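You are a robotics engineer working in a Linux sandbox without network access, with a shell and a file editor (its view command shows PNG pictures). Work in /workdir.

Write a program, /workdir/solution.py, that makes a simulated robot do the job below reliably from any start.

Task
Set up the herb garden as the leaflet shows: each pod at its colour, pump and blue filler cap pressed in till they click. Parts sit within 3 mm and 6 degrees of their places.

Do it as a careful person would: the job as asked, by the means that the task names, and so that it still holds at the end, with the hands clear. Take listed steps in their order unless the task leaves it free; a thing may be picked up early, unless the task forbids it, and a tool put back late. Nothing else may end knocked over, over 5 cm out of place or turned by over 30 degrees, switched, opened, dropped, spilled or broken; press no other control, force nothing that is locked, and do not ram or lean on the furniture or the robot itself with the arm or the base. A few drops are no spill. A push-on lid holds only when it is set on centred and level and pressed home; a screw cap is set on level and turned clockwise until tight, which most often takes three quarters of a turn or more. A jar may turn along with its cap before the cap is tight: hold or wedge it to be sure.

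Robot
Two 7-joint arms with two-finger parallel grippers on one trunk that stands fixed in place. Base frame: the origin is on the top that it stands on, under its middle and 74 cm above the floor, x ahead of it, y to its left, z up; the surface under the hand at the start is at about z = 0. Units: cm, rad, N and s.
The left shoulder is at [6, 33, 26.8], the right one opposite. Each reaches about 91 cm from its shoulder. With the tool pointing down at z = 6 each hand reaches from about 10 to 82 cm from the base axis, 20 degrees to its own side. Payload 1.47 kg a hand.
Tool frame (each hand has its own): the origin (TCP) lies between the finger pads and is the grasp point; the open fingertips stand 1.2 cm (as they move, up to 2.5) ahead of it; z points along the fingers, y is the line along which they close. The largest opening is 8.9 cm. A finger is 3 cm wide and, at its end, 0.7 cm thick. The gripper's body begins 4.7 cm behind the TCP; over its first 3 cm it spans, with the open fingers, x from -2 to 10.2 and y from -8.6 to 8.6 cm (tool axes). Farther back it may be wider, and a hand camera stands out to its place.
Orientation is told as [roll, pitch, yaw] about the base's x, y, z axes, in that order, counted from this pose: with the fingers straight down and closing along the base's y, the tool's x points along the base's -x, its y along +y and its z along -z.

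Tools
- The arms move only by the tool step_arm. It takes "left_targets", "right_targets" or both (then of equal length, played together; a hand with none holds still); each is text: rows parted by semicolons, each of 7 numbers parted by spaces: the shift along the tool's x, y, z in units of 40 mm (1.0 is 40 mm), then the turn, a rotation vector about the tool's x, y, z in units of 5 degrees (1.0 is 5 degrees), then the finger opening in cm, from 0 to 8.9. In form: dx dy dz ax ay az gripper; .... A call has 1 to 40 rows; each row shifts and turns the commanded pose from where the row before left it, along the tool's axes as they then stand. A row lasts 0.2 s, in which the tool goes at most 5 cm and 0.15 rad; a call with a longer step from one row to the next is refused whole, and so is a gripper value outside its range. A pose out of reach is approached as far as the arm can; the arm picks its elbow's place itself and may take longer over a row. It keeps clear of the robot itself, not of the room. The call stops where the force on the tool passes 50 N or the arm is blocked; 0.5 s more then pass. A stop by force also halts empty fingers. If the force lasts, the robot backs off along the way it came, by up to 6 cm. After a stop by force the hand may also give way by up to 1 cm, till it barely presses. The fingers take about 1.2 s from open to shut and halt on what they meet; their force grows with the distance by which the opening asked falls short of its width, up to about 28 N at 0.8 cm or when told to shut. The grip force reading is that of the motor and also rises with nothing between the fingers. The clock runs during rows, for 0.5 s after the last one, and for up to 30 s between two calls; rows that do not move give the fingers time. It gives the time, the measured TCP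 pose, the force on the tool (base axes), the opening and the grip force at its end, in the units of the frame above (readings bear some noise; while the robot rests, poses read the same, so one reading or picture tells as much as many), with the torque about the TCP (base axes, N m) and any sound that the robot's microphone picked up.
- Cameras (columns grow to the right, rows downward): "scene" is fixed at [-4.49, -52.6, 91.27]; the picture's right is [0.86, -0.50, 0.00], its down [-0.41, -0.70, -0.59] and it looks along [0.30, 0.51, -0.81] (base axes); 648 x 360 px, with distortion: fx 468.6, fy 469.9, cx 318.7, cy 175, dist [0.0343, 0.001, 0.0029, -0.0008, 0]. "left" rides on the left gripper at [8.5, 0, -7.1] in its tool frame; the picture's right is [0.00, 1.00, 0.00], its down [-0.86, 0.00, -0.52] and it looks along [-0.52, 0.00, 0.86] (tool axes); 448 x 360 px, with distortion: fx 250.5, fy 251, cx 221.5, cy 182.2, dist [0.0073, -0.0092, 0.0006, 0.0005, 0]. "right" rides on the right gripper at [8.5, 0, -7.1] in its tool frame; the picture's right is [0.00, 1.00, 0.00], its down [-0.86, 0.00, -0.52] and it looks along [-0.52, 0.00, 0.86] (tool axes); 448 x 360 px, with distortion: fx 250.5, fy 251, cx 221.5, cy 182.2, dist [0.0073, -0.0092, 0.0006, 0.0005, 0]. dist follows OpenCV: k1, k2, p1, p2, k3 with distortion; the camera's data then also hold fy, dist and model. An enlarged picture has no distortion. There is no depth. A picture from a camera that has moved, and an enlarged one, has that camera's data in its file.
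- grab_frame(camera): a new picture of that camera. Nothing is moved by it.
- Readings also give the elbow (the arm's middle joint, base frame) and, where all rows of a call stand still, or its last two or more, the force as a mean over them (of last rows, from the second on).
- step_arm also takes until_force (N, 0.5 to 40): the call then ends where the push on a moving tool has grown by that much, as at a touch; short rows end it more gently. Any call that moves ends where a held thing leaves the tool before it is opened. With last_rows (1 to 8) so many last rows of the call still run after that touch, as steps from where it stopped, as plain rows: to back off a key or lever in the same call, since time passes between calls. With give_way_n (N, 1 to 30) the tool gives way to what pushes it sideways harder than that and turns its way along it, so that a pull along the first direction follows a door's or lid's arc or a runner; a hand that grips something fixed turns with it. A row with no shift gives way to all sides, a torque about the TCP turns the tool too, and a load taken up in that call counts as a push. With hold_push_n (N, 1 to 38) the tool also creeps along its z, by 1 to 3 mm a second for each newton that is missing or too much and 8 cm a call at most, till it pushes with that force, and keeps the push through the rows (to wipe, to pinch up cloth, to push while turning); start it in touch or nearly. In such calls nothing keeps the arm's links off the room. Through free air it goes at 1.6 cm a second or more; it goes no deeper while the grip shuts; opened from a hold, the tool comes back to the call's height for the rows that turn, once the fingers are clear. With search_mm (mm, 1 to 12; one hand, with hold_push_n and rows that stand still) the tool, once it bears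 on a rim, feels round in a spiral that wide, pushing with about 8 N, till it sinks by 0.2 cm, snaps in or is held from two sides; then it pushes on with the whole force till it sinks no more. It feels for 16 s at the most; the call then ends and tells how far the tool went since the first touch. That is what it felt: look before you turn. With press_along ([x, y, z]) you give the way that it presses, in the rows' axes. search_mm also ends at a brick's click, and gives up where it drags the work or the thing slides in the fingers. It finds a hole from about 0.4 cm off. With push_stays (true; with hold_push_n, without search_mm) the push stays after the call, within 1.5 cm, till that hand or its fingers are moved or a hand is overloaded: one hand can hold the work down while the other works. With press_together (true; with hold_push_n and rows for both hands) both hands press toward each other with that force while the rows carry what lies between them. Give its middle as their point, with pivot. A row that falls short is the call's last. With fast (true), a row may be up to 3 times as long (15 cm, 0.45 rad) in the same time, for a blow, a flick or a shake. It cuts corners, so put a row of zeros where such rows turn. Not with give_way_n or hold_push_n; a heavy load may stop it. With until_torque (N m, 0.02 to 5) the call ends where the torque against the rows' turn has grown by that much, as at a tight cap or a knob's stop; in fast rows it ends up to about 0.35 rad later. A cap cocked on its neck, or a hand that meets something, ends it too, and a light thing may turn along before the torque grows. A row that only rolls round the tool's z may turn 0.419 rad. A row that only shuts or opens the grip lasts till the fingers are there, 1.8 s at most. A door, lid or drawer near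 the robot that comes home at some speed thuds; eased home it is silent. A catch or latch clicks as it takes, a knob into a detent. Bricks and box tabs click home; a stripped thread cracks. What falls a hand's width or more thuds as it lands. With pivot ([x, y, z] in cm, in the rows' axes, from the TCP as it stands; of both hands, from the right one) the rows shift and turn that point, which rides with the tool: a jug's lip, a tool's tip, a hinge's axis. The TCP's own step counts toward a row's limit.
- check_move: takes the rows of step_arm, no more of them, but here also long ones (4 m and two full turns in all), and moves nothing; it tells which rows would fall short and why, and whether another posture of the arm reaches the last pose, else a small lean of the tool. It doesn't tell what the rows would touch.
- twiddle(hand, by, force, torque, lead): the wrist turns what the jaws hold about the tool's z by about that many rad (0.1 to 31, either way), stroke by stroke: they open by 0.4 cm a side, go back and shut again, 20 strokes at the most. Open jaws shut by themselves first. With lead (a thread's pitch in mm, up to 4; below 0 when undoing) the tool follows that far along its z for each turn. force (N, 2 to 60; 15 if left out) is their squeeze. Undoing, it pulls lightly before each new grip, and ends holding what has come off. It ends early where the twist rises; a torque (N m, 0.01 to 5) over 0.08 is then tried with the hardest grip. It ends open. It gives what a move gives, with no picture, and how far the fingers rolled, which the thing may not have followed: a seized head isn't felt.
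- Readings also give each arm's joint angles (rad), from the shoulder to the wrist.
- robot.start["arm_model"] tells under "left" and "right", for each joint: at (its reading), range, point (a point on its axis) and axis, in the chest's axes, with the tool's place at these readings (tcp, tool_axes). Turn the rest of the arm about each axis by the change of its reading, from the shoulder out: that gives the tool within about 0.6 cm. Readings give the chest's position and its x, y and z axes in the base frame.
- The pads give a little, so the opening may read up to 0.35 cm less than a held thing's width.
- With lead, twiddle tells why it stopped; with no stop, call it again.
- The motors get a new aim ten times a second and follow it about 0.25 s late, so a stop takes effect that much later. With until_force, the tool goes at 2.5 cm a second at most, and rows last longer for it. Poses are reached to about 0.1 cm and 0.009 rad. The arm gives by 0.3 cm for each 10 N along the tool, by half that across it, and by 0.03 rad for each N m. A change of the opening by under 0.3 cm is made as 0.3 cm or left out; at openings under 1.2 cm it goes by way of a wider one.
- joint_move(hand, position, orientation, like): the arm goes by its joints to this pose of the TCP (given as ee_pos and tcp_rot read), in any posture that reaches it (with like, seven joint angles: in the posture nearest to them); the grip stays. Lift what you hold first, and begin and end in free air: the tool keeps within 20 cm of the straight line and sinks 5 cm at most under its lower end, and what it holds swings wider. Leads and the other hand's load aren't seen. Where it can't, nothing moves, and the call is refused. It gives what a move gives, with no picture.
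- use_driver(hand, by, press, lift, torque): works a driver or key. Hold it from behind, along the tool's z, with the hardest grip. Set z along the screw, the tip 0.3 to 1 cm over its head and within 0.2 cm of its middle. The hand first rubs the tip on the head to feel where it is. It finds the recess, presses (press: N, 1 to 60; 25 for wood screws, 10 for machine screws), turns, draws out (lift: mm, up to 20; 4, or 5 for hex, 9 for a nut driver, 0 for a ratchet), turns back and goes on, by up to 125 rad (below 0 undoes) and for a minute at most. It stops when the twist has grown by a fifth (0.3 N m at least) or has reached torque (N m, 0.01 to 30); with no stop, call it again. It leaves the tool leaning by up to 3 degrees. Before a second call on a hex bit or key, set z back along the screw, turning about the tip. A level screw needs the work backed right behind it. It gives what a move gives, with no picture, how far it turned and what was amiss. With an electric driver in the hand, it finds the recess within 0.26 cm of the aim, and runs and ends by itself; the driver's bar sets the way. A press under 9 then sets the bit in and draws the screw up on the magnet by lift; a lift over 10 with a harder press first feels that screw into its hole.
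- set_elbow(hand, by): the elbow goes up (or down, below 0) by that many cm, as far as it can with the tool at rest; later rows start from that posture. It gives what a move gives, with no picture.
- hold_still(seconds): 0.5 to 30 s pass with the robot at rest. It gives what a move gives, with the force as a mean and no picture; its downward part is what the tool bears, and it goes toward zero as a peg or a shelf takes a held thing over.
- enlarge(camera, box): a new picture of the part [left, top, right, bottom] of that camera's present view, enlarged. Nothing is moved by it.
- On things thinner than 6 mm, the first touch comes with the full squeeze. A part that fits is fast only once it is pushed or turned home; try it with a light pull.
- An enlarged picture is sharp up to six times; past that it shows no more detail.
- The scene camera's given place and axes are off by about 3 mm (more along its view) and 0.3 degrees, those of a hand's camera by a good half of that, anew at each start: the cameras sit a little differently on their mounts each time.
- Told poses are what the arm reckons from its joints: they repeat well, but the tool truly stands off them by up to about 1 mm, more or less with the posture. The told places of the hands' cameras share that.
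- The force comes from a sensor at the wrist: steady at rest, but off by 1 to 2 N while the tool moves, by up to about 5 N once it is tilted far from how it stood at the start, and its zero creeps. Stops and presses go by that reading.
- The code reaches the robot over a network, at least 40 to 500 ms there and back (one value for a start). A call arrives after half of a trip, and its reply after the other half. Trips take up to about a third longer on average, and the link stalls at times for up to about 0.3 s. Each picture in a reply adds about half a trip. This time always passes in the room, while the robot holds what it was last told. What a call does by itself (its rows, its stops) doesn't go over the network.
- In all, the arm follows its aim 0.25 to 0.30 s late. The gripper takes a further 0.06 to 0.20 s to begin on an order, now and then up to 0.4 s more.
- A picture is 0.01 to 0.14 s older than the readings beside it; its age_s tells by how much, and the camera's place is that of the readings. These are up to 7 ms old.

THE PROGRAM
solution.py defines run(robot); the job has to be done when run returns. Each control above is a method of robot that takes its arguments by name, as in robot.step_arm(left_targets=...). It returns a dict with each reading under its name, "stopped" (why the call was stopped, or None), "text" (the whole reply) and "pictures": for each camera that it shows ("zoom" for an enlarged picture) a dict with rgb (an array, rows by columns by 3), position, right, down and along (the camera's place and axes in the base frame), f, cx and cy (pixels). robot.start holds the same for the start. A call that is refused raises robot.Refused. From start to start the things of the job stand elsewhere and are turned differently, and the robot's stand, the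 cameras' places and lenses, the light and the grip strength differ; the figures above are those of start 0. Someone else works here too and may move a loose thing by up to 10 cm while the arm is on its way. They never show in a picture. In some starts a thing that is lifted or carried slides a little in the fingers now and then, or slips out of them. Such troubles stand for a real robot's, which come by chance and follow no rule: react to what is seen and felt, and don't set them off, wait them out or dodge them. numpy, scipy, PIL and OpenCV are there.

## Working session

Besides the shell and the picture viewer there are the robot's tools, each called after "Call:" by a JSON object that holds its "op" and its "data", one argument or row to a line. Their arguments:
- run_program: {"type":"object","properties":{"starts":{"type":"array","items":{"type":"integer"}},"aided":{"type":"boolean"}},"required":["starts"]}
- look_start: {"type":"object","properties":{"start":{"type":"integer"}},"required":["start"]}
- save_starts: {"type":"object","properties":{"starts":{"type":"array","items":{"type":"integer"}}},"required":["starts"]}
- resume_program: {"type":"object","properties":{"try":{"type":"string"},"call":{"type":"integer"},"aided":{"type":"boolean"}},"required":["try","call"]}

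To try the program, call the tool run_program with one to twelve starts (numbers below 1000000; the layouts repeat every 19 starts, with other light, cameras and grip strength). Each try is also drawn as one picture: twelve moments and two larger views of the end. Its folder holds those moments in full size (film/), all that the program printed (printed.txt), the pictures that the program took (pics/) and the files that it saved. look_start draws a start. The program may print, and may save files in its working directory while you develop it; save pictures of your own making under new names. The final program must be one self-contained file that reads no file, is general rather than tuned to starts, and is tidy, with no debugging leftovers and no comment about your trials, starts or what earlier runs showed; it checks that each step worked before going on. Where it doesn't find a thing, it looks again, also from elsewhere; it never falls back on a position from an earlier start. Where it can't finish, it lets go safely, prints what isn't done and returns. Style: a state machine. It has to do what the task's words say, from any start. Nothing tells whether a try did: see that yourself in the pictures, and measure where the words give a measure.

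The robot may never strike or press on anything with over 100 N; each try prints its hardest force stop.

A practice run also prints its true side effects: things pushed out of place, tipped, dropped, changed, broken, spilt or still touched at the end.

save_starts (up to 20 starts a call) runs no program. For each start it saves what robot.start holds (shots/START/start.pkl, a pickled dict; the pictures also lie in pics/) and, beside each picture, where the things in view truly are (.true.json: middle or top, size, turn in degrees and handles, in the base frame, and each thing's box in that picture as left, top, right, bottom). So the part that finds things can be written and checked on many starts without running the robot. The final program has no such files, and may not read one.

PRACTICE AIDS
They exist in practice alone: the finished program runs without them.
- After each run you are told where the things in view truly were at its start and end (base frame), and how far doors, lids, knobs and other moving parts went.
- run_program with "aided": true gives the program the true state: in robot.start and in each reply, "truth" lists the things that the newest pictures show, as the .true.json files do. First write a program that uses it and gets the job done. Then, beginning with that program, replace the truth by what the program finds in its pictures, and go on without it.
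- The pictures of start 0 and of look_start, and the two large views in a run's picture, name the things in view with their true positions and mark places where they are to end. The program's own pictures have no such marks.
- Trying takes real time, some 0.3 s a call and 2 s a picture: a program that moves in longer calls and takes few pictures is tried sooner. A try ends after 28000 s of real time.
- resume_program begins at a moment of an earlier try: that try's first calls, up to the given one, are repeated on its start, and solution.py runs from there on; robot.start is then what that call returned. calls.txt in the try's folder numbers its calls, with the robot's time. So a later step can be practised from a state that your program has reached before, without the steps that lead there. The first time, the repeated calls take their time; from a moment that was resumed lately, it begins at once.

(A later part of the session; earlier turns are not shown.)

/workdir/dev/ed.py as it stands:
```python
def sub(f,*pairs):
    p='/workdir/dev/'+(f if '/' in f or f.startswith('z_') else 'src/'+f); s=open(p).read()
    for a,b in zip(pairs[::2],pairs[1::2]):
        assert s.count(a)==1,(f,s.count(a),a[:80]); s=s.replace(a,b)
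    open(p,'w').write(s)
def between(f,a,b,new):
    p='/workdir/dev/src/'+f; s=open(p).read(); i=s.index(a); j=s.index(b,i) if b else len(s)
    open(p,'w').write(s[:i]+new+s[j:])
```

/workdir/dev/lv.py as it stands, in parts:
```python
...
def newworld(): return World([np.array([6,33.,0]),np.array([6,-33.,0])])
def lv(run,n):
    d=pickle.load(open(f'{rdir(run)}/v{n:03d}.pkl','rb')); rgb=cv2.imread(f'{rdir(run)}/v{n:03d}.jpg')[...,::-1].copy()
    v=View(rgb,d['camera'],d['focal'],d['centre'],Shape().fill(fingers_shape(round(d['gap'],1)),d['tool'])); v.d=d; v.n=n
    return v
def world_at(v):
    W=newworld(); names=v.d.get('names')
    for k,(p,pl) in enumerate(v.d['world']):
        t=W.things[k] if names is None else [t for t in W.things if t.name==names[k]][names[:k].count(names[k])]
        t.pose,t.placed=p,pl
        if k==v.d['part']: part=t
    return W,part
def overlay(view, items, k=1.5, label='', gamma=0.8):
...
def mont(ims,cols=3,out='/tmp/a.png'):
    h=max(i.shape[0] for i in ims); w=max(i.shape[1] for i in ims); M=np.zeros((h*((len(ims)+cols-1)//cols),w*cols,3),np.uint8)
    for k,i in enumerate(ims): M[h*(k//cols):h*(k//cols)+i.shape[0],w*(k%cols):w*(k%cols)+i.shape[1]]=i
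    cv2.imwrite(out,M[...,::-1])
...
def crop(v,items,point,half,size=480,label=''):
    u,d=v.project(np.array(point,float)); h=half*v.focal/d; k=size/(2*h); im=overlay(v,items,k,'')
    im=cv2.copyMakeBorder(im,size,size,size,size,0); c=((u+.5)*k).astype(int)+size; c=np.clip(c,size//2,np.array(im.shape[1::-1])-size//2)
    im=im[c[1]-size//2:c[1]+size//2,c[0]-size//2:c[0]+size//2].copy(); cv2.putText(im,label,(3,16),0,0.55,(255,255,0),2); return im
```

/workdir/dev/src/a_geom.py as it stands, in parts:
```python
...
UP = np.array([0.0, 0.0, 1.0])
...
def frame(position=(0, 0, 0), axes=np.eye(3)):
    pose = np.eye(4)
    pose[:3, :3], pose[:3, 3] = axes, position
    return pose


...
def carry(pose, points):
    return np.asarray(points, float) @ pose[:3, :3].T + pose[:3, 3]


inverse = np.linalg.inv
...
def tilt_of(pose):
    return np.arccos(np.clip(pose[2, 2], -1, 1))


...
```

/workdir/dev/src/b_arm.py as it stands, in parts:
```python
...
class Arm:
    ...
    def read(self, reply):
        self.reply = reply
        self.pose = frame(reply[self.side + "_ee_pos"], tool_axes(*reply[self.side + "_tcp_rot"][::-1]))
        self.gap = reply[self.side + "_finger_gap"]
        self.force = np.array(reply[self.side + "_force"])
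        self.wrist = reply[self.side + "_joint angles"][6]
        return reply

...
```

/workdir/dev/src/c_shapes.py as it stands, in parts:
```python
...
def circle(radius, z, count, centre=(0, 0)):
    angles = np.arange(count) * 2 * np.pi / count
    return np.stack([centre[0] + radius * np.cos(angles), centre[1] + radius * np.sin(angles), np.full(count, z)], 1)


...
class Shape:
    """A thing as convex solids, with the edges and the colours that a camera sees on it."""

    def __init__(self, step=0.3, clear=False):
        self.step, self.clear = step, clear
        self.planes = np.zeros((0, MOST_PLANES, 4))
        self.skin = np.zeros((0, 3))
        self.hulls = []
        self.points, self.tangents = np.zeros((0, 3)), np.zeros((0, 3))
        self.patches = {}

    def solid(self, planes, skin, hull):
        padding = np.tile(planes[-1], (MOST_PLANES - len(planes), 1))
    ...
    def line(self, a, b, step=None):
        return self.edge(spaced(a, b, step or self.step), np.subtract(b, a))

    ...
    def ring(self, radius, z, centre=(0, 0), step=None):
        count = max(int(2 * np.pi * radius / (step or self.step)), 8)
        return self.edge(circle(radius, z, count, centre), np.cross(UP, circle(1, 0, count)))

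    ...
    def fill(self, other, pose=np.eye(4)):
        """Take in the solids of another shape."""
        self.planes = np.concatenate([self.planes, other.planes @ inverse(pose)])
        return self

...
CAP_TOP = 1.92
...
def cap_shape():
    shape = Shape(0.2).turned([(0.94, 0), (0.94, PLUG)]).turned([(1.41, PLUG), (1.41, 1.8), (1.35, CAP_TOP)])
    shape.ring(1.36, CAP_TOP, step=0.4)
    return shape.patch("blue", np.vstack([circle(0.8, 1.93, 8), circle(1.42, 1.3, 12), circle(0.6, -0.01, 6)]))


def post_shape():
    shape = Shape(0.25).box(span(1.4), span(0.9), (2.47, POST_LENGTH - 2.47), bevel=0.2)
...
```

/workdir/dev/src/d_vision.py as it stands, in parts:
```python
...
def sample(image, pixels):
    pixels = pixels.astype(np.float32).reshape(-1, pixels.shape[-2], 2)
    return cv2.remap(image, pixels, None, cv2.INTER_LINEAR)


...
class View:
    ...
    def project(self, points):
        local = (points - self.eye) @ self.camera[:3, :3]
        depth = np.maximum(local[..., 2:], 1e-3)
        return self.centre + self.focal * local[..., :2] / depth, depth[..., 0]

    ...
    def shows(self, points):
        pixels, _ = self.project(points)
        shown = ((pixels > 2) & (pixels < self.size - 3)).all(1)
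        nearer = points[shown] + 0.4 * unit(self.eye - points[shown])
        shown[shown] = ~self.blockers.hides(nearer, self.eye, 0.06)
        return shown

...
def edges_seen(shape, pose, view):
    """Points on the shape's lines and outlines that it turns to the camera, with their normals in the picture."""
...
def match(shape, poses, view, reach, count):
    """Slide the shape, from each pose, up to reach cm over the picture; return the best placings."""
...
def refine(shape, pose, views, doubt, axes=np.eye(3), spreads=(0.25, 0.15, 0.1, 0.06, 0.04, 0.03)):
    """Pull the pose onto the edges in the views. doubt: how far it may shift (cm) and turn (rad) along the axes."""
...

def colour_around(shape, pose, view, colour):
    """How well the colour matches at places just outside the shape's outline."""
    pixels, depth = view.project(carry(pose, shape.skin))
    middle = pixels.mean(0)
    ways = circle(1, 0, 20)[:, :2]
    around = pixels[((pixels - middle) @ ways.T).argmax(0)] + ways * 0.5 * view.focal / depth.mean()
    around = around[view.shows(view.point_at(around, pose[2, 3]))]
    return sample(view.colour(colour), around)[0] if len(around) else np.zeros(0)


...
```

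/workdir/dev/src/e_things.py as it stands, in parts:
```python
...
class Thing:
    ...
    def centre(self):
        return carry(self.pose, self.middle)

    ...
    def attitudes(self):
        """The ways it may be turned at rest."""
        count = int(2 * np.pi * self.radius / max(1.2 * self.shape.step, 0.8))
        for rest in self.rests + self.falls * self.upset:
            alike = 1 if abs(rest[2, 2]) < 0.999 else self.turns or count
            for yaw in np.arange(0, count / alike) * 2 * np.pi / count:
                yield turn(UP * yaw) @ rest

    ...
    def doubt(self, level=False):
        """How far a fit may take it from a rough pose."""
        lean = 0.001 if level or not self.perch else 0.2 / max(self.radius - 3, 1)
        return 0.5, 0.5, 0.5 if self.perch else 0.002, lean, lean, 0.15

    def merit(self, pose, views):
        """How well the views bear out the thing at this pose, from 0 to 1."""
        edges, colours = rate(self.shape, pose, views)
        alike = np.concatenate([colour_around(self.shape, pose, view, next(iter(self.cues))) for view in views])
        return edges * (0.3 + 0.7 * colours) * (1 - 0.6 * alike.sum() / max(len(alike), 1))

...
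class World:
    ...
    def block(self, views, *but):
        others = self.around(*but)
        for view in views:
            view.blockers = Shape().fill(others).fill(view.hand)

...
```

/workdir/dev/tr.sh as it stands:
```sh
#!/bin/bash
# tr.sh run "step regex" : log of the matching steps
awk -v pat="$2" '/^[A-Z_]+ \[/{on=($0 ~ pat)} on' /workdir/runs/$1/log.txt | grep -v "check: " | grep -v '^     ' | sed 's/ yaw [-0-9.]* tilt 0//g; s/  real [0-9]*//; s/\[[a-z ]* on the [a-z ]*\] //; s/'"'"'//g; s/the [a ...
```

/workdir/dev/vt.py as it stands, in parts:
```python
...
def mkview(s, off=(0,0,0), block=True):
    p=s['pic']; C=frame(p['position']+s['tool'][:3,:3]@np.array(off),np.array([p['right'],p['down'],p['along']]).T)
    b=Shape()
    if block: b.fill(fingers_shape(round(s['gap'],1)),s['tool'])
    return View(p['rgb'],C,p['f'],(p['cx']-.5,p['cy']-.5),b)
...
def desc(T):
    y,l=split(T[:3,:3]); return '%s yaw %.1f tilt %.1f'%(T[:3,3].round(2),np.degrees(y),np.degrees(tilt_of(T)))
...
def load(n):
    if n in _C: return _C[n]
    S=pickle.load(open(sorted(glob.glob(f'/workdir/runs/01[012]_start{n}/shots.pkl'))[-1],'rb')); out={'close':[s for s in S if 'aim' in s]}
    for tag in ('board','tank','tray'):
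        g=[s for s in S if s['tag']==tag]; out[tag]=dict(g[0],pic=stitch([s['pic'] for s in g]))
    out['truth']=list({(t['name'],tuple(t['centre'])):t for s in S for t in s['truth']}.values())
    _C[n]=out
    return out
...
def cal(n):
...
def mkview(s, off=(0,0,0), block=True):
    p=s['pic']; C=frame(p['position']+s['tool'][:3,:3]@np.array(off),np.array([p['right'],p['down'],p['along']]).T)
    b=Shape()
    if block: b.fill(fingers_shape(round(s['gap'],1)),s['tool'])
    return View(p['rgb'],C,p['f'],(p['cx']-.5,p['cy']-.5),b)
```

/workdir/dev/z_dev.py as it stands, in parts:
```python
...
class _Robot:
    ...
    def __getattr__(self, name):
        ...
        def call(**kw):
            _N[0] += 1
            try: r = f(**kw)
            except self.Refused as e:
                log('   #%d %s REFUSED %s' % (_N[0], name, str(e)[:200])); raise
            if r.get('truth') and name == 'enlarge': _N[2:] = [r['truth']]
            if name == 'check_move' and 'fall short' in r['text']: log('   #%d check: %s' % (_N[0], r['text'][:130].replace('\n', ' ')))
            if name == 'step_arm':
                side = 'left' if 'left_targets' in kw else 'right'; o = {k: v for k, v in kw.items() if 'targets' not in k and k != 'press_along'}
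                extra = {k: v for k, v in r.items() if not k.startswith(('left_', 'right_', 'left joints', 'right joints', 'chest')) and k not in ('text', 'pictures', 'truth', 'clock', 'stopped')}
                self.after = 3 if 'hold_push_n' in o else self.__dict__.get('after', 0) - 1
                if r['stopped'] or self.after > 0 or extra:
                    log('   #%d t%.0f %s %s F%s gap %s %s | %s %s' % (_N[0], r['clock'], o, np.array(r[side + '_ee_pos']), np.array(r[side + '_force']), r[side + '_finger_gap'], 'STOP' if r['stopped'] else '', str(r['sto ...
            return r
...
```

```bash
cd /workdir/dev; cat vt.py; cat > /tmp/c1.py <<'E'
exec(open('/workdir/dev/vt.py').read())
exec(open('/workdir/dev/lv.py').read())
ims=[]
for n in range(19,38):
    D=cal(n); v=mkview(D['board']); W=newworld()
    for t,p in zip(W.things,pickle.load(open(f'/tmp/W{n}.pkl','rb'))): t.pose=p
    c=W.cap.centre(); print(n,desc(W.cap.pose),carry(inverse(W.pod_board.pose),c))
    ims.append(crop(v,[],c,4,240,str(n)))
mont(ims,5)
E
OMP_NUM_THREADS=1 python /tmp/c1.py
```

```text
import pickle, time, glob
for _f in ('a_geom','b_arm','c_shapes','d_vision','e_things'): exec(open(f'/workdir/dev/src/{_f}.py').read())
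_s=open('/workdir/dev/tools.py').read().split('\n',2)[2]; exec(_s)
def mkview(s, off=(0,0,0), block=True):
    p=s['pic']; C=frame(p['position']+s['tool'][:3,:3]@np.array(off),np.array([p['right'],p['down'],p['along']]).T)
    b=Shape()
    if block: b.fill(fingers_shape(round(s['gap'],1)),s['tool'])
    return View(p['rgb'],C,p['f'],(p['cx']-.5,p['cy']-.5),b)
def overlay(view, items, k=2, label='', gamma=0.8):
    im=cv2.resize((255*(view.rgb/255.)**gamma).astype(np.uint8),None,fx=k,fy=k,interpolation=cv2.INTER_CUBIC)
    for shape,pose in items:
        pts,_,off,w=edge_offsets(shape,pose,view,0.06)
        if not len(pts): continue
        for (u,v),ww in zip((view.project(pts)[0]+0.5)*k-0.5,w):
            cv2.circle(im,(int(round(u*16)),int(round(v*16))),20,(0,255,0) if ww>0.4 else (255,0,0),-1,cv2.LINE_AA,4)
    cv2.putText(im,label,(3,16),0,0.55,(255,255,0),2)
    return im
def desc(T):
    y,l=split(T[:3,:3]); return '%s yaw %.1f tilt %.1f'%(T[:3,3].round(2),np.degrees(y),np.degrees(tilt_of(T)))
def stitch(pics, f=500., size=(896,720)):
    c=np.array([443.5,364.9]); out=np.zeros((size[1],size[0],3),np.float32)
    for p in pics:
        k=f/p['f']; M=np.array([[k,0,c[0]-.5-k*(p['cx']-.5)],[0,k,c[1]-.5-k*(p['cy']-.5)]]); t=np.zeros_like(out)
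        cv2.warpAffine(p['rgb'].astype(np.float32)+1,M,size,t,cv2.INTER_CUBIC,cv2.BORDER_TRANSPARENT)
        both=(t[...,0]>0)&(out[...,0]>0)
        if both.any(): t*=out[both].sum(0)/t[both].sum(0)
        out=np.where(t>0,t,out)
    return dict(pics[0],rgb=np.clip(out,0,255).astype(np.uint8),f=f,cx=c[0],cy=c[1])
_C={}
def load(n):
    if n in _C: return _C[n]
    S=pickle.load(open(sorted(glob.glob(f'/workdir/runs/01[012]_start{n}/shots.pkl'))[-1],'rb')); out={'close':[s for s in S if 'aim' in s]}
    for tag in ('board','tank','tray'):
        g=[s for s in S if s['tag']==tag]; out[tag]=dict(g[0],pic=stitch([s['pic'] for s in g]))
    out['truth']=list({(t['name'],tuple(t['centre'])):t for s in S for t in s['truth']}.values())
    _C[n]=out
    return out
FL=np.array([[[1.066,-.009,1.075],[-.934,-.009,1.075]],[[-1.335,-.007,.62],[-1.335,-.007,-2.38]],[[1.538,.3,1.144],[1.538,.6,1.144]],[[1.534,.8,.91],[1.534,.8,.21]],[[1.635,.81,-.98],[1.635,.81,-2.28]]])
def corr_of(s):
    v=mkview(s,block=False); sh=Shape(0.1)
    for side in(-1,1):
        for a,b in FL: sh.line((a+[0,s['gap']/2,0])*[1,side,1],(b+[0,s['gap']/2,0])*[1,side,1],0.1 if abs(a[1]-b[1])<.1 else .04)
    sh.box(span(.01,8.5),span(.01),span(.01,-7.1),outline=False); sh.planes[...,3]+=50
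    F=refine(sh,s['tool'],[v],[.12,.12,.3,.003,.003,.003],v.camera[:3,:3],(0.25,0.15,0.08,0.04,0.02))
    return inverse(v.camera)@s['tool']@inverse(F)@v.camera
def cal(n):
    D=load(n)
    if 'cal' not in D:
        D['cal']={'right':corr_of(D['board']),'left':corr_of(D['tray'])}
        WB={'right':white_balance(D['board']['pic']['rgb']),'left':white_balance(D['tank']['pic']['rgb'])}
        for s in [D['board'],D['tank'],D['tray']]+D['close']:
            s['pic']['rgb']=np.clip(s['pic']['rgb']*WB[s['side']],0,255).astype(np.uint8)
            p=s['pic']; C=frame(p['position'],np.array([p['right'],p['down'],p['along']]).T)@D['cal'][s['side']]
            p['position']=C[:3,3]; p['right'],p['down'],p['along']=C[:3,:3].T
    return D
def tru(D,name,i=0):
    t=[t for t in D['truth'] if name in t['name']][i]; T=upright([*t['centre'][:2],t['foot_top_z'][0]],np.radians(t['yaw']))
    return T@frame({'tank':[0,-1.2,0],'hood':[0,4.3,0],'deck':[0,0,0.7]}.get(name,[0,0,0]))

def dims(name,shape,cases,round_=False,spread=0.08,least=25):
    """cases: (pose, views). prints mean displacement of each edge group"""
    G={}
    for pose,views in cases:
        for v in views:
            pts,b,o,w=edge_offsets(shape,pose,v,spread)
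            if not len(pts): continue
            loc=carry(inverse(pose),pts); b=b@pose[:3,:3]
            for p,bb,oo,ww in zip(loc,b,o,w):
                if round_:
                    r=np.hypot(*p[:2]); key=(round(r*20)/20,round(p[2]*20)/20); J=[bb[:2]@p[:2]/r,bb[2]]
                    if not any(abs(p[2]-z)<.02 for z in round_): key=('side',round(p[2]),round(r*2)/2)
                else:
                    key=name(p)
                    if key is None: continue
                    key,J=key[0],[bb@d for d in key[1]]
                G.setdefault(key,[]).append([*J,oo,ww])
    for k in sorted(G,key=str):
        a=np.array(G[k])
        if len(a)<least: continue
        X=a[:,:-2]*a[:,-1:]**.5; y=a[:,-2]*a[:,-1]**.5; d=np.linalg.solve(X.T@X+.3*np.eye(X.shape[1]),X.T@y)
        print('  ',k,'n',len(a),'w %.2f'%a[:,-1].mean(),'d',d.round(3),'rms %.3f'%np.sqrt(((y-X@d)**2).sum()/a[:,-1].sum()))

def run_shots(run,n):
    S=pickle.load(open(f'/workdir/runs/{run}/shots.pkl','rb')); st=pickle.load(open(f'/workdir/shots/{n}/start.pkl','rb')); K={}
    for side in('left','right'):
        p=dict(st['pictures'][side]); M=np.array([[p['f'],0,p['cx']-.5],[0,p['fy'],p['cy']-.5],[0,0,1]]); N=np.array([[500,0,443],[0,500,364],[0,0,1.]])
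        m=cv2.initUndistortRectifyMap(M,np.array(p['dist']),None,N,(896,720),cv2.CV_32FC1)
        p.update(rgb=cv2.remap(p['rgb'],*m,cv2.INTER_CUBIC),f=500,cx=443.5,cy=364.5)
        for k in('position','right','down','along'): p[k]=np.array(p[k])
        K[side]=corr_of(dict(pic=p,gap=st[side+'_finger_gap'],tool=frame(st[side+'_ee_pos'],tool_axes(*st[side+'_tcp_rot'][::-1]))))
    for s in S:
        p=s['pic']; C=frame(p['position'],np.array([p['right'],p['down'],p['along']]).T)@K[s['side']]
        p['position']=C[:3,3]; p['right'],p['down'],p['along']=C[:3,:3].T
    return S,K
def tune(build,params,cases,rounds=3,step=0.08,spread=0.03):
    """cases: [pose,views,doubt,axes]; coordinate search on the share of edges borne out"""
    P=dict(params); poses=[c[0] for c in cases]
    def score(P,keep=False):
        sh=build(**P); tot=[]
        for k,(p0,views,doubt,axes) in enumerate(cases):
            F=refine(sh,p0,views,doubt,axes,(0.15,0.08,0.04))
            e=[edge_offsets(sh,F,v,spread) for v in views]; w=np.concatenate([x[3] for x in e]); tot.append(w.mean() if len(w) else 0)
        return np.mean(tot)
    best=score(P); first=best
    for r in range(rounds):
        for k in P:
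            for sg in (1,-1):
                moved=False
                while True:
                    Q=dict(P); Q[k]=round(P[k]+sg*step,3); s=score(Q)
                    if s>best+1e-4: P,best,moved=Q,s,True
                    else: break
                if moved: break
        step/=2
    print(build.__name__,len(cases),'%.3f->%.3f'%(first,best),P,flush=True); return P

np.set_printoptions(precision=2,suppress=True,linewidth=200)
def mkview(s, off=(0,0,0), block=True):
    p=s['pic']; C=frame(p['position']+s['tool'][:3,:3]@np.array(off),np.array([p['right'],p['down'],p['along']]).T)
    b=Shape()
    if block: b.fill(fingers_shape(round(s['gap'],1)),s['tool'])
    return View(p['rgb'],C,p['f'],(p['cx']-.5,p['cy']-.5),b)
19 [ 25.34 -35.05  -0.09] y87.2 t51.3 [10.81  0.16  0.48]
20 [ 36.12 -25.07   1.07] y8.1 t8.7 [11.95  2.06  2.01]
21 [ 28.36 -38.21   0.49] y-87.3 t45.6 [11.45  0.72  1.15]
22 [ 28.06 -39.44   0.16] y-21.7 t39.7 [14.61 -6.04  0.92]
23 [ 27.61 -38.85  -0.01] y-88.3 t40.5 [11.73 -3.69  0.68]
24 [ 27.51 -44.27   0.21] y-116.2 t55.5 [11.96 -3.58  0.76]
25 [ 33.17 -47.39   1.42] y161.9 t46.7 [14.54 -3.87  2.05]
26 [ 24.43 -47.46   1.48] y-139.9 t39.3 [13.35 -6.62  2.24]
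27 [ 37.74 -40.55   1.44] y5.3 t13.6 [11.8   3.42  2.4 ]
28 [ 39.94 -30.5    0.48] y1.5 t3.6 [13.07  4.24  1.51]
29 [ 30.21 -34.34   0.68] y-1.2 t2.7 [12.19  3.01  1.65]
30 [ 35.5  -49.3    1.32] y162.8 t42.9 [16.32  1.69  2.  ]
31 [ 26.59 -44.81   0.45] y84.4 t38.4 [15.78 -1.02  1.19]
32 [ 29.92 -40.72   1.49] y6.9 t14.0 [9.28 0.13 2.41]
33 [ 28.06 -42.63   0.32] y-106.5 t47.9 [11.78 -3.61  0.96]
34 [ 26.46 -42.27   1.68] y-2.9 t14.9 [14.03 -4.2   2.6 ]
35 [ 26.92 -37.63   0.08] y6.9 t4.8 [14.61 -3.89  1.08]
36 [ 31.04 -34.97   0.39] y113.0 t48.8 [15.91 -3.12  1.07]
37 [ 35.1  -44.73   0.82] y4.6 t7.9 [14.69  2.31  1.77]
```

View /tmp/a.png

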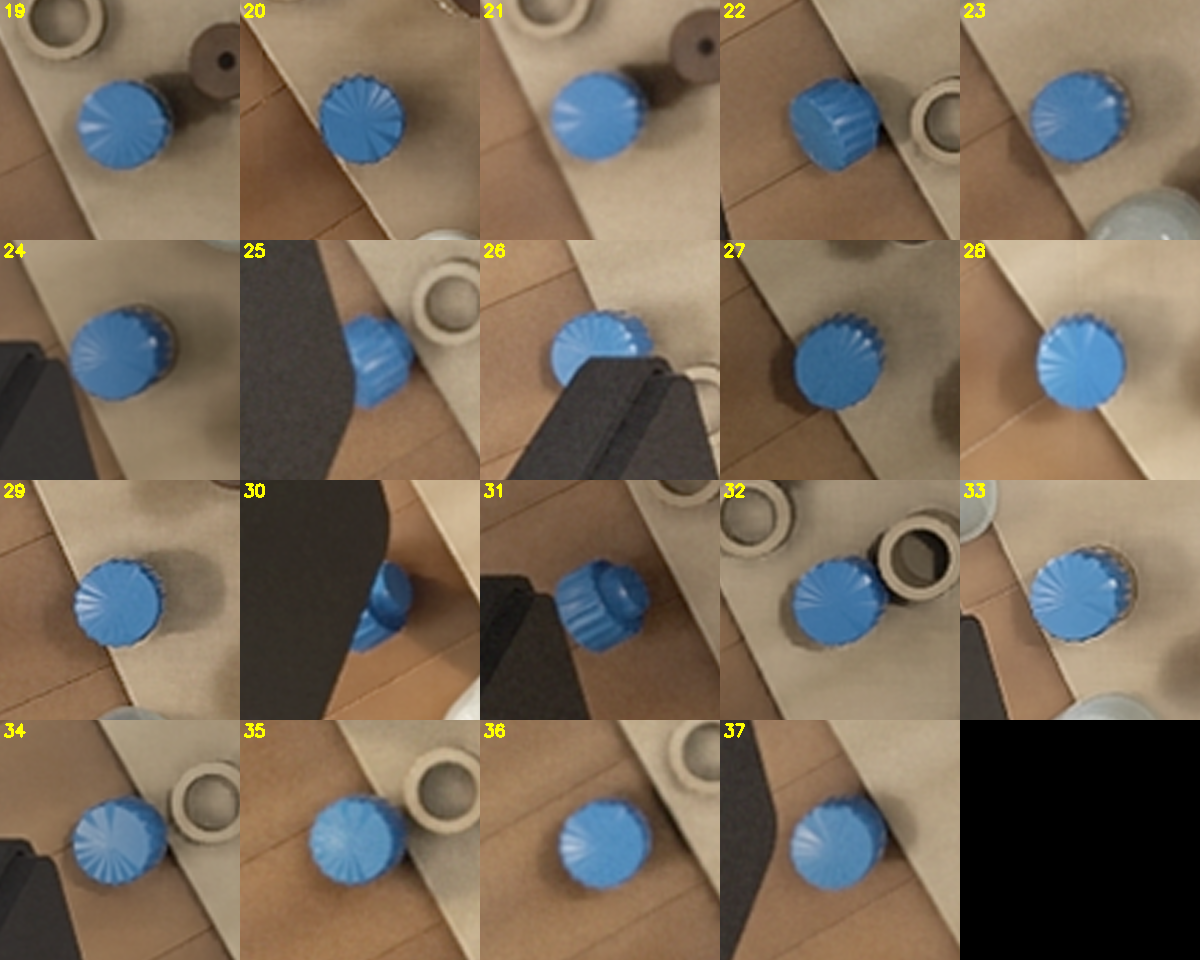

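```bash
cd /workdir/dev; grep -n "heard" /workdir/runs/017_start*/log.txt | sed 's/.*runs\///' | cut -c1-200; echo; ./tr.sh 017_start2 "cap on" | grep -v "{} \[" | tail -32
```

```text
017_start2/log.txt:126:   #116 t214 {'hold_push_n': 28} [27.5   5.62  5.26] F[ -6.8 -12.5  28.2] gap 4.02  |  {'heard': 'snap'}
017_start23/log.txt:114:   #79 t144 {'hold_push_n': 28} [35.36  1.52  5.33] F[-12.    9.1  27.3] gap 4.0  |  {'heard': 'snap'}
017_start26/log.txt:97:   #85 t172 {'hold_push_n': 28} [37.29 -5.09  5.28] F[-9.  -8.5 26.9] gap 4.0  |  {'heard': 'snap'}
017_start26/log.txt:494:   #521 t882 {'hold_push_n': 28} [37.79  3.66 10.41] F[ -6.7 -10.4  26.9] gap 2.81  |  {'heard': 'snap'}
017_start28/log.txt:93:   #80 t164 {'hold_push_n': 28} [35.    9.    5.18] F[-12.2   4.2  27.7] gap 3.99  |  {'heard': 'snap'}
017_start28/log.txt:399:   #427 t710 {'hold_push_n': 16} [43.38 11.16 10.4 ] F[-3.4 -4.7 15.8] gap 2.79  |  {'heard': 'snap'}

RECOVER right call 523
AIM right call 524
 follow v106 deck True merit 0.84 [0.1 0.13 0. ] [ 0. 0. -0.2]
 in hand v107 True merit 0.40 [ 0.04 -0. 0.06] [ 0.3 5.2 -0.1]
 tank [27.24 7.39 -0. ] y-171.9 t0.1 TRUE d[0.01 0.1 0. ] | part 
ALIGN right call 530
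 #531 t863 {until_force: 5.0} [18.75 4.06 12.96] F[-0.5 -0.1 -0.7] gap 2.81 | {stops so far: 1}
 in hand v108 True merit 0.50 [ 0.33 -0. 0.87] [-1.1 -1.9 0.2]
 adjust v108 deck rate 0.77 [-0.02 0.01 0. ] [ 0. 0. -0.] TRUE d[-0. 0.11 0. ]
 tank [27.23 7.4 -0. ] y-171.9 t0.1 TRUE d[-0. 0.11 0. ] | part 
INSERT right call 532
 #533 t864 {until_force: 5.0} [18.89 3.78 12.8 ] F[-0.2 0.1 -0.4] gap 2.81 | {stops so far: 1}
 #536 t868 {until_force: 5.0} [18.86 3.69 10.95] F[-0.4 -0.3 -0.5] gap 2.77 | {stops so far: 1}
 #537 t870 {hold_push_n: 16} [18.96 3.97 10.62] F[-1.9 -3.8 15.5] gap 1.99 | {stops so far: 1}
 !! TROUBLE Slipped the cap slipped out of the fingers
RECOVER right call 537
SURVEY right call 539
 search v109 cap 0.22
 search v112 cap 0.49
INSPECT left call 564
 adjust v113 deck rate 0.88 [ 0.05 -0.22 -0. ] [0. 0. 0.] TRUE d[ 0.05 -0.11 0. ]
 seated v113 merit 0.43 
 seats? [ 0.15 -0. 0. ]
 part [19.05 3.27 7.02] y-171.8 t0.0 
PRESS left call 567
 #571 t910 {until_force: 5.0} [19.03 3.2 12.44] F[-0.3 -0.2 -0.2] gap 1.29 | {stops so far: 1}
 #573 t912 {until_force: 5.0} [19.07 3.22 12.42] F[-0.5 -0.6 0.5] gap 1.29 STOP | touch {stops so far: 1}
 #574 t915 {hold_push_n: 38} [18.99 2.98 11.97] F[-10.3 9.3 37.4] gap 1.52 | {stops so far: 1}
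 #575 t916 {hold_push_n: 2} [19.07 3.24 12.2 ] F[-1.5 -1.5 2.5] gap 1.36 STOP | the held thing left the tool; the commanded pose is now the {stops so far: 1}
CHECK left call 576
 adjust v114 deck rate 0.89 [0.06 0.02 0. ] [ 0. 0. -0.] TRUE d[ 0.11 -0.09 0. ]
 seated v114 merit 0.69 
```

```bash
cd /workdir/dev; for r in 2 23 26 28; do echo == $r; grep -n -B7 "TROUBLE" /workdir/runs/017_start$r/log.txt | grep -E "^[0-9]+-[A-Z_]+ \[|TROUBLE" | awk '/TROUBLE/{print last; print} {last=$0}' | cut -c1-210 | sed 's/  real [0-9]*//' | paste - - | sed 's/[0-9]*: *!! TROUBLE//' | grep -v "post on\|cap on"; done
```

```text
== 2
92-INSERT [pump on the tank] left call 76	 Trouble it does not go in
391-INSPECT [dome on the red pod] right call 412	 Trouble the right hand did not get through (stopped in row 25 (right hand): the arm was blocked (arm near the robot's body); the commanded pose is now the measured one)
== 23
63-APPROACH [pump on the tank] left call 39	 Trouble it is no longer where it was
67-INSPECT [pump on the tank] left call 43	 Trouble it is not where it was
== 26
235-PICK [cone on the purple pod] right call 243	 Trouble the fingers missed the cone
238-INSPECT [cone on the purple pod] right call 248	 Trouble it is not where it was
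268-APPROACH [cone on the purple pod] right call 260	 Trouble neither hand can get at it
333-AIM [cone on the red pod] left call 333	 Slipped the cone slipped out of the fingers
== 28
311-PICK [dome on the purple pod] right call 329	 Trouble the right hand did not get through (stopped in row 15 (right hand): the force on the tool changed by as much as was asked; the commanded pose now lies on the row's line, as far along as
318-APPROACH [dome on the purple pod] right call 335	 Trouble neither hand can get at it
```

```bash
cd /workdir/dev; sed -i "s/k not in ('text', 'pictures', 'truth', 'clock', 'stopped')/k not in ('text', 'pictures', 'truth', 'clock', 'stopped', 'stops so far')/" z_dev.py; ./tr.sh 017_start2 "dome on the red" | grep -v "stops so far" | head -12; sed -n 388,396p /workdir/runs/017_start2/log.txt | cut -c1-200; echo; ./tr.sh 017_start23 "pump on" | head -22; echo;  ./tr.sh 017_start26 "cone on the purple" | head -32; echo; ./tr.sh 017_start28 "dome on the purple" | head -24
```

```text
INSPECT right call 412
 !! TROUBLE Trouble the right hand did not get through (stopped in row 25 (right hand): the arm was blocked (arm near the robots body); the commanded pose is now the meas
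RECOVER right call 414
INSPECT right call 414
 search v83 dome 0.77
 part [ 20.5 -26.41 0.71] y3.0 t0.0 TRUE d[-0. 0.09 -0.09]
APPROACH right call 417
 confirm v84 dome True merit 0.63 [ 0.02 -0.03 0.06] [-0. 0. -5.3] TRUE d[ 0.02 0.05 -0.04]
 part [ 20.51 -26.43 0.76] y3.0 t0.0 TRUE d[ 0.01 0.07 -0.04]
 grip to_seat True pitch 15 lean 15 twist 0.07 open 5.6 [0. 0. 1.85]
PICK right call 420
 gap 3.86 F before [-0.6 -0.8 -0.5] after [-1. -0.6 -0.5]
  adjust v82 deck rate 0.88 [0.01 0.   0.  ] [ 0.  0. -0.]  TRUE d[-0.12  0.03  0.  ] yaw -172.0 tilt 0
  seated v82 merit 0.63  TRUE d[-0.11  0.09  0.06] yaw -74.0 tilt 0
  seats? [ 0.07 -0.01  0.01]
INSPECT [dome on the red pod] right call 412  real 1514
   #414 t685 {} [ 22.13 -29.94  26.44] F[ 0.5 -0.8 -0.1] gap 8.89 STOP | the arm was blocked (arm near the robot's body); the command {'stops so far': 1}
  !! TROUBLE Trouble the right hand did not get through (stopped in row 25 (right hand): the arm was blocked (arm near the robot's body); the commanded pose is now the measured one)
RECOVER [dome on the red pod] right call 414  real 1528
INSPECT [dome on the red pod] right call 414  real 1528
   #416 t689 {} [ 21.89 -29.98  13.57] F[ 0.3 -1.2  0.1] gap 8.89  |  {'stops so far': 1}

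SURVEY right call 0
 mount [-0.01 0.06 0.13] [-0.01 0.03 -0.01]
 mount [-0.12 0.06 0.29] [-0.13 0.01 0.06]
 search v3 tank 0.61
 search v3 leaflet 1.77
 search v3 deck 0.46
 search v3 hood 0.55
 search v3 lamp board 0.95
 search v3 green pod 0.42
 search v3 purple pod 0.52
 search v3 yellow pod 0.61
 search v3 red pod 0.49
 search v3 pod board 1.20
 search v3 cap 0.61
 search v3 pump 0.38
 search v3 post 0.56
 search v3 cone 0.68
 search v3 cone 0.53
 search v3 cone 0.56
 search v3 cone 0.40
 search v3 dome 0.55
 search v3 dome 0.59

INSPECT right call 237
 search v47 cone 0.94
 part [ 34.59 -25.83 0.9 ] y4.8 t0.0 TRUE d[ 0.09 -0.03 0.1 ]
APPROACH right call 240
 confirm v48 cone True merit 0.73 [ 0.08 0.14 -0. ] [-0. 0. 1.6] TRUE d[0.17 0.11 0.09]
 part [ 34.57 -25.79 0.67] y4.8 t0.0 TRUE d[ 0.07 0.01 -0.13]
 grip to_seat True pitch 0 lean 0 twist 0.31 open 3.9 [0. 0. 2.04]
PICK right call 243
 !! TROUBLE Trouble the fingers missed the cone
RECOVER right call 247
INSPECT right call 248
 search v49 cone 0.29
 !! TROUBLE Trouble it is not where it was
RECOVER right call 251
SURVEY right call 251
 search v50 cone 0.54
INSPECT right call 257
 search v51 cone 0.65
 part [ 37.13 -31.7 1.56] y-160.4 t84.7 TRUE d[ 0.15 0.02 -0.03] yaw 53.0 tilt 85
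APPROACH right call 260
 !! TROUBLE Trouble neither hand can get at it
RECOVER right call 260
INSPECT right call 260
 search v52 cone 0.94
 part [ 32.3 -29.43 0.88] y4.8 t0.0 TRUE d[ 0. -0.03 0.08]
APPROACH right call 263
 confirm v53 cone True merit 0.65 [0.04 0.27 0.14] [ 0. -0. 2.] TRUE d[0.04 0.24 0.22]
 part [ 32.29 -29.41 0.58] y4.8 t0.0 TRUE d[-0.01 -0.01 -0.22]
 grip to_seat True pitch 0 lean 0 twist 1.14 open 3.9 [0. 0. 2.04]
PICK right call 266
 gap 2.29 F before [ 0.6 -0.2 0. ] after [ 0.9 -0.1 -0.1]
AIM right call 271

INSPECT right call 323
 search v67 dome 0.76
 part [ 26.08 -14.01 0.68] y3.0 t0.0 TRUE d[-0.02 -0.01 -0.12]
APPROACH right call 326
 confirm v68 dome True merit 0.50 [ 0.25 -0.18 0.05] [-0. -0. 0.7] TRUE d[-2.48 1.11 -0.07]
 part [ 26.23 -14.07 0.5 ] y3.0 t0.0 TRUE d[-2.57 1.23 -0.3 ]
 grip to_seat True pitch 0 lean 0 twist -1.74 open 5.6 [0. 0. 1.85]
PICK right call 329
 #331 t540 {until_force: 5.0} [ 26.3 -14.02 4.91] F[0.3 0.6 2. ] gap 5.61 STOP | touch {}
 !! TROUBLE Trouble the right hand did not get through (stopped in row 15 (right hand): the force on the tool changed by as much as was asked; the commanded pose now lies
RECOVER right call 331
INSPECT right call 332
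 search v69 dome 0.66
 part [ 28.81 -15.71 -0.1 ] y8.4 t23.1 TRUE d[-0.28 0.13 -1.02]
APPROACH right call 335
 !! TROUBLE Trouble neither hand can get at it
RECOVER right call 335
INSPECT right call 335
 search v70 dome 0.56
 part [24.42 -5.84 0.87] y-2.5 t19.7 TRUE d[-0.03 -0.1 -0.02]
APPROACH right call 338
 confirm v71 dome True merit 0.69 [ 0.34 -0.35 -0.23] [-13.8 -14.1 4.6] TRUE d[-0.03 -0.09 -0.16]
 part [24.74 -6.16 0.72] y-2.5 t0.0 TRUE d[-0.06 -0.06 -0.08]
 grip to_seat True pitch 15 lean 15 twist 1.17 open 5.6 [0. 0. 1.85]
```

```bash
cd /workdir/dev; export OMP_NUM_THREADS=1; ./tr.sh 017_start23 "pump on" | sed -n 25,45p; cat > /tmp/t3.py <<'E'
exec(open('/workdir/dev/lv.py').read())
ims=[]
for run,ns in eval(sys.argv[1]):
  for n in ns:
    v=lv(run,n); W,p=world_at(v); W.block([v],p)
    ims.append(overlay(v,[(p.shape,p.pose)] if len(sys.argv)<3 else [],400/v.size[0],run[-2:]+' '+str(n)+' '+p.name))
mont(ims,4)
E
python /tmp/t3.py "[('017_start28',(67,68,69,70)),('017_start26',(48,49,51)),('017_start23',(4,5,6,8,9))]"
```

```text
 cpu 26
INSPECT left call 19
 search v4 pump 0.66
 part [27.83 44.91 2.14] y-142.5 t100.7 
APPROACH left call 23
 confirm v5 pump True merit 0.68 [ 0.06 -0.05 0.32] [-0.5 2.2 -0.5] 
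 part [27.88 44.89 2.39] y-142.0 t98.3 
 grip to_seat False pitch 45 lean 54 twist -2.22 open 5.6 [-0.35 0. 2.15]
PICK left call 26
 gap 4.0 F before [0.1 0.7 0.6] after [ 0.4 0.5 -0.2]
SET_ASIDE left call 30
 in hand v6 True merit 0.19 [ 0.1 -0.01 0.03] [-0.4 -0.3 -0.3]
 #34 t82 {until_force: 5.0} [17.97 6.38 4.1 ] F[-0.2 -1. -2.3] gap 4.0 STOP | touch {}
 let go: errors [18.36 -0.61 1.57] F [-0.2 -1. -2.3]
INSPECT left call 36
 search v7 pump 0.72
 part [18.05 8.16 0.18] y179.1 t0.0 
APPROACH left call 39
 confirm v8 pump False merit 0.02 [0. 0. 0.] [0. 0. 0.] 
 !! TROUBLE Trouble it is no longer where it was
RECOVER left call 42
```

View /tmp/a.png

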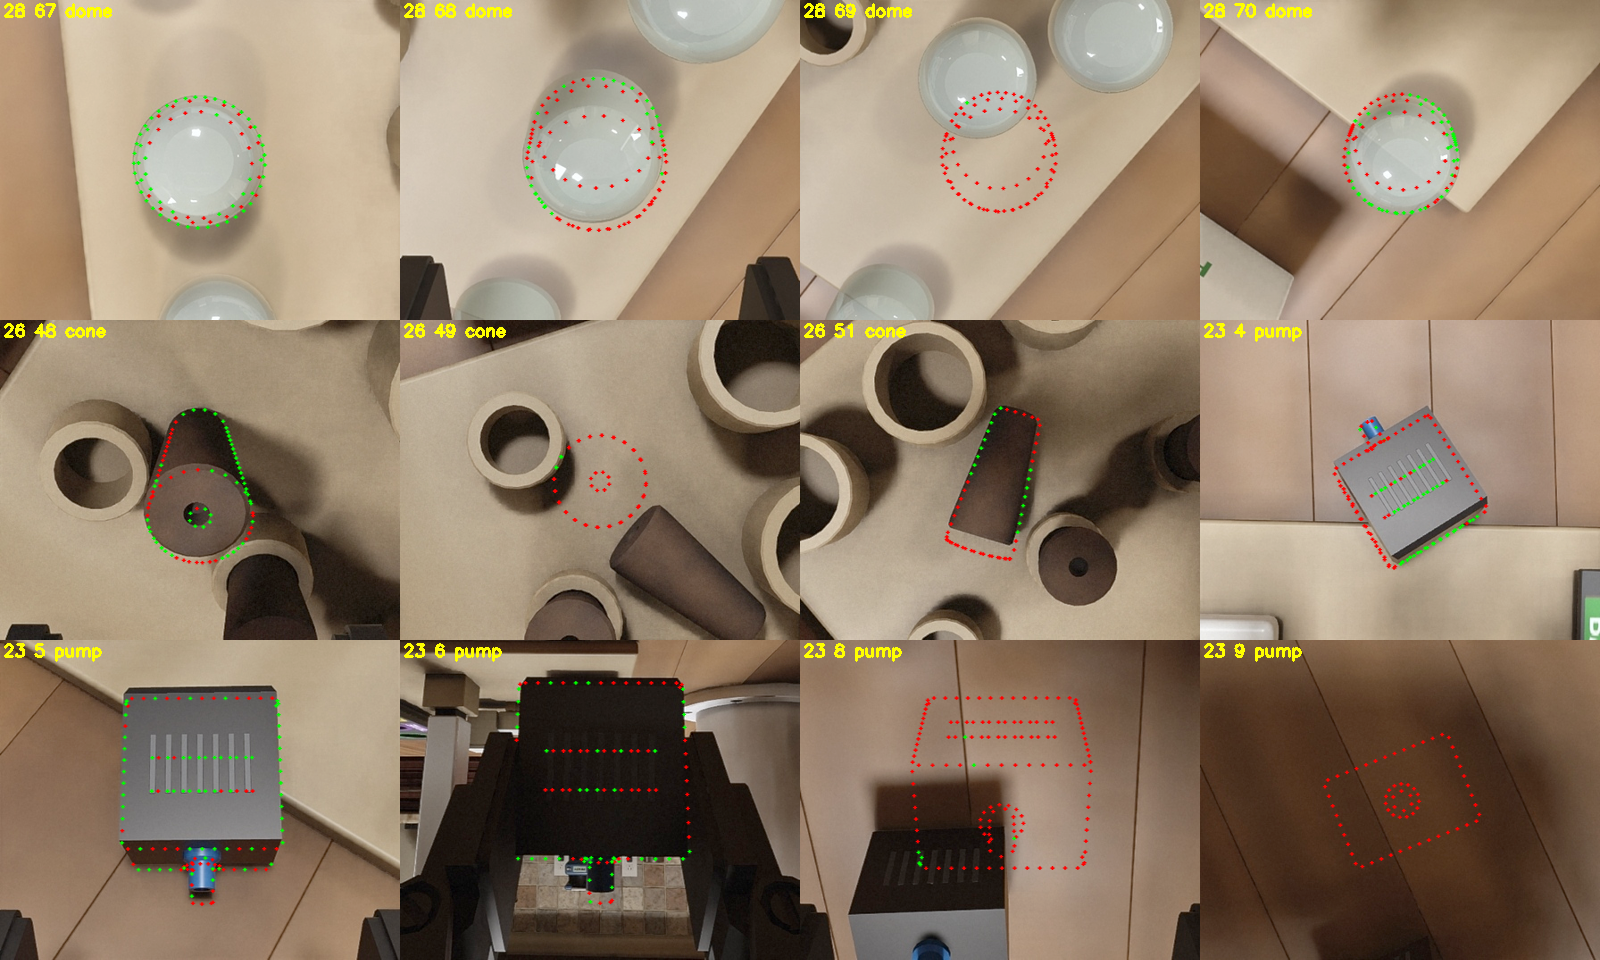

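```bash
cd /workdir/dev; cp -r src /tmp/src_017; python - <<'E'
exec(open('ed.py').read())
sub('c_shapes.py',
'''        self.patches = {}

    def solid''','''        self.patches, self.ribs = {}, None

    def solid''',
'''    shape.ring(1.36, CAP_TOP, step=0.4)
''','''    shape.ring(1.36, CAP_TOP, step=0.4)
    shape.ribs = Shape(0.3).fill(shape)
    for way in circle(1, 0, 40):
        shape.ribs.line(1.41 * way + 0.75 * UP, 1.41 * way + 1.7 * UP).line(0.4 * way + CAP_TOP * UP, 1.2 * way + CAP_TOP * UP)
''',
'"""A thing as convex solids, with the edges and the colours that a camera sees on it."""',
'"""A thing as convex solids, with the edges, the colours and the ribs that a camera sees on it."""')
sub('d_vision.py','''def colour_around(''','''def ribs_agree(shape, pose, views):
    """How well the streaks in the views run along the shape's ribs: 1 if all do, 0.5 if they run any way."""
    along, everyway = 0.5, 1.0
    for view in views:
        points, normals = edges_seen(shape.ribs, pose, view)
        shown = view.shows(points)
        if shown.any():
            (xx, xy, yy), (nx, ny) = sample(view.structure, view.project(points[shown])[0])[0].T, normals[shown].T
            scale = xx + yy + (view.grain / 2) ** 2
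            along += ((xx * nx * nx + 2 * xy * nx * ny + yy * ny * ny) / scale).sum()
            everyway += ((xx + yy) / scale).sum()
    return along / everyway


def colour_around(''')
E
cat > /tmp/c2.py <<'E'
exec(open('/workdir/dev/lv.py').read())
cases={'015_start0':(76,77),'015_start1':(75,76),'015_start3':(88,89),'017_start2':(88,89,96,97,104,105,113,114),'017_start23':(83,84,91,93),'017_start26':(99,100),'017_start28':(85,86)}
ims=[]
for run,ns in cases.items():
  for n in ns:
    v=lv(run,n); W,p=world_at(v); W.block([v],p); p.upset=True; c=p.centre(); t0=time.time()
    st=[frame(c-a@p.middle,a) for a in p.attitudes()]
    c=carry(match(p.shape,st[:1],v,1.5,1)[0],p.middle); st=[frame(c-a@p.middle,a) for a in p.attitudes()]
    F=[refine(p.shape,s,[v],p.doubt(),spreads=(0.3,0.15,0.07)) for s in st]
    R=[(p.merit(f,[v]),ribs_agree(p.shape,f,[v]),f) for f in F]
    R.sort(key=lambda r:-r[0]*r[1]**2); top=[]
    for r in R:
        if all(r[2][:3,2]@q[2][:3,2]<0.97 for q in top): top.append(r)
    print(run,n,'%.1fs'%(time.time()-t0),' | '.join('%.2f %.2f t%.0f a%.0f z%.1f'%(m,g,np.degrees(tilt_of(f)),np.degrees(np.arctan2(f[1,2],f[0,2])),carry(f,p.middle)[2]) for m,g,f in top[:4]))
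    ims.append(crop(v,[(p.shape,top[0][2])],carry(top[0][2],p.middle),2.2,260,run[-2:]+' %d'%n))
mont(ims,6)
E
OMP_NUM_THREADS=1 python /tmp/c2.py
```

```text
015_start0 76 0.2s 0.75 0.71 t1 a-124 z1.9 | 0.72 0.69 t43 a-113 z1.3 | 0.62 0.72 t128 a76 z1.5 | 0.67 0.69 t42 a51 z1.3
015_start0 77 0.3s 0.76 0.80 t6 a-89 z1.8 | 0.53 0.77 t178 a-145 z2.2 | 0.60 0.68 t101 a79 z1.6 | 0.57 0.67 t25 a-91 z2.3
015_start1 75 0.2s 0.69 0.73 t2 a22 z1.9 | 0.61 0.74 t123 a73 z1.6 | 0.60 0.73 t124 a109 z1.5 | 0.71 0.67 t43 a-93 z1.3
015_start1 76 0.2s 0.76 0.72 t5 a-15 z1.7 | 0.61 0.68 t103 a139 z1.7 | 0.53 0.72 t119 a94 z1.5 | 0.51 0.70 t111 a116 z1.8
015_start3 88 0.2s 0.83 0.76 t47 a-87 z1.5 | 0.58 0.78 t121 a87 z1.7 | 0.67 0.69 t118 a-84 z1.7 | 0.60 0.71 t122 a20 z1.6
015_start3 89 0.2s 0.74 0.73 t56 a-90 z1.3 | 0.68 0.73 t88 a59 z1.1 | 0.70 0.70 t44 a-48 z1.0 | 0.64 0.71 t173 a102 z1.4
017_start2 88 0.2s 0.76 0.72 t2 a175 z2.0 | 0.63 0.72 t126 a106 z1.6 | 0.68 0.69 t43 a50 z1.4 | 0.59 0.73 t123 a49 z1.6
017_start2 89 0.2s 0.79 0.80 t3 a23 z1.6 | 0.58 0.77 t167 a-174 z1.9 | 0.66 0.57 t60 a63 z1.5 | 0.57 0.61 t108 a147 z1.7
017_start2 96 0.2s 0.79 0.91 t91 a-92 z1.7 | 0.61 0.93 t89 a88 z1.6 | 0.46 0.64 t26 a-93 z1.7 | 0.34 0.74 t162 a-102 z2.0
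017_start2 97 0.2s 0.79 0.90 t89 a-92 z1.9 | 0.61 0.93 t90 a88 z1.8 | 0.32 0.70 t90 a15 z3.0 | 0.42 0.61 t27 a-85 z1.7
017_start2 104 0.3s 0.65 0.90 t60 a-18 z14.1 | 0.51 0.84 t107 a153 z14.3 | 0.46 0.70 t150 a-73 z13.7 | 0.44 0.66 t108 a-115 z13.3
017_start2 105 0.2s 0.56 0.87 t58 a-18 z10.7 | 0.56 0.78 t112 a59 z10.2 | 0.59 0.74 t99 a149 z10.6 | 0.53 0.73 t92 a-54 z9.7
017_start2 113 0.2s 0.50 0.78 t98 a-175 z7.9 | 0.51 0.69 t59 a-1 z7.9 | 0.36 0.78 t88 a-5 z8.8 | 0.36 0.75 t102 a168 z8.7
017_start2 114 0.2s 0.87 0.75 t48 a6 z8.6 | 0.65 0.68 t106 a109 z8.5 | 0.68 0.66 t109 a34 z8.8 | 0.62 0.65 t105 a53 z8.6
017_start23 83 0.2s 0.59 0.70 t123 a40 z1.3 | 0.71 0.63 t46 a179 z1.2 | 0.59 0.66 t129 a-116 z1.4 | 0.68 0.62 t45 a54 z1.1
017_start23 84 0.2s 0.83 0.76 t3 a87 z1.8 | 0.60 0.78 t169 a-140 z2.1 | 0.66 0.61 t58 a10 z1.6 | 0.69 0.59 t59 a-151 z1.8
017_start23 91 0.2s 0.81 0.77 t40 a-36 z8.6 | 0.66 0.69 t28 a-171 z8.1 | 0.58 0.69 t104 a-48 z8.4 | 0.64 0.61 t40 a91 z8.1
017_start23 93 0.2s 0.83 0.69 t40 a-40 z8.6 | 0.67 0.66 t38 a-79 z8.7 | 0.72 0.59 t33 a2 z9.3 | 0.59 0.64 t115 a-129 z8.8
017_start26 99 0.2s 0.72 0.70 t4 a89 z1.9 | 0.69 0.69 t45 a73 z1.3 | 0.74 0.66 t43 a166 z1.3 | 0.60 0.74 t124 a82 z1.4
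017_start26 100 0.2s 0.77 0.75 t5 a28 z1.8 | 0.57 0.73 t99 a-147 z1.8 | 0.56 0.69 t106 a-170 z1.8 | 0.46 0.76 t174 a-156 z2.2
017_start28 85 0.2s 0.73 0.78 t2 a11 z1.9 | 0.72 0.68 t44 a-150 z1.3 | 0.73 0.68 t43 a-63 z1.3 | 0.70 0.69 t44 a-123 z1.3
017_start28 86 0.2s 0.72 0.74 t7 a16 z1.8 | 0.56 0.69 t116 a-127 z1.5 | 0.59 0.64 t30 a15 z2.0 | 0.58 0.65 t31 a-115 z1.4
```

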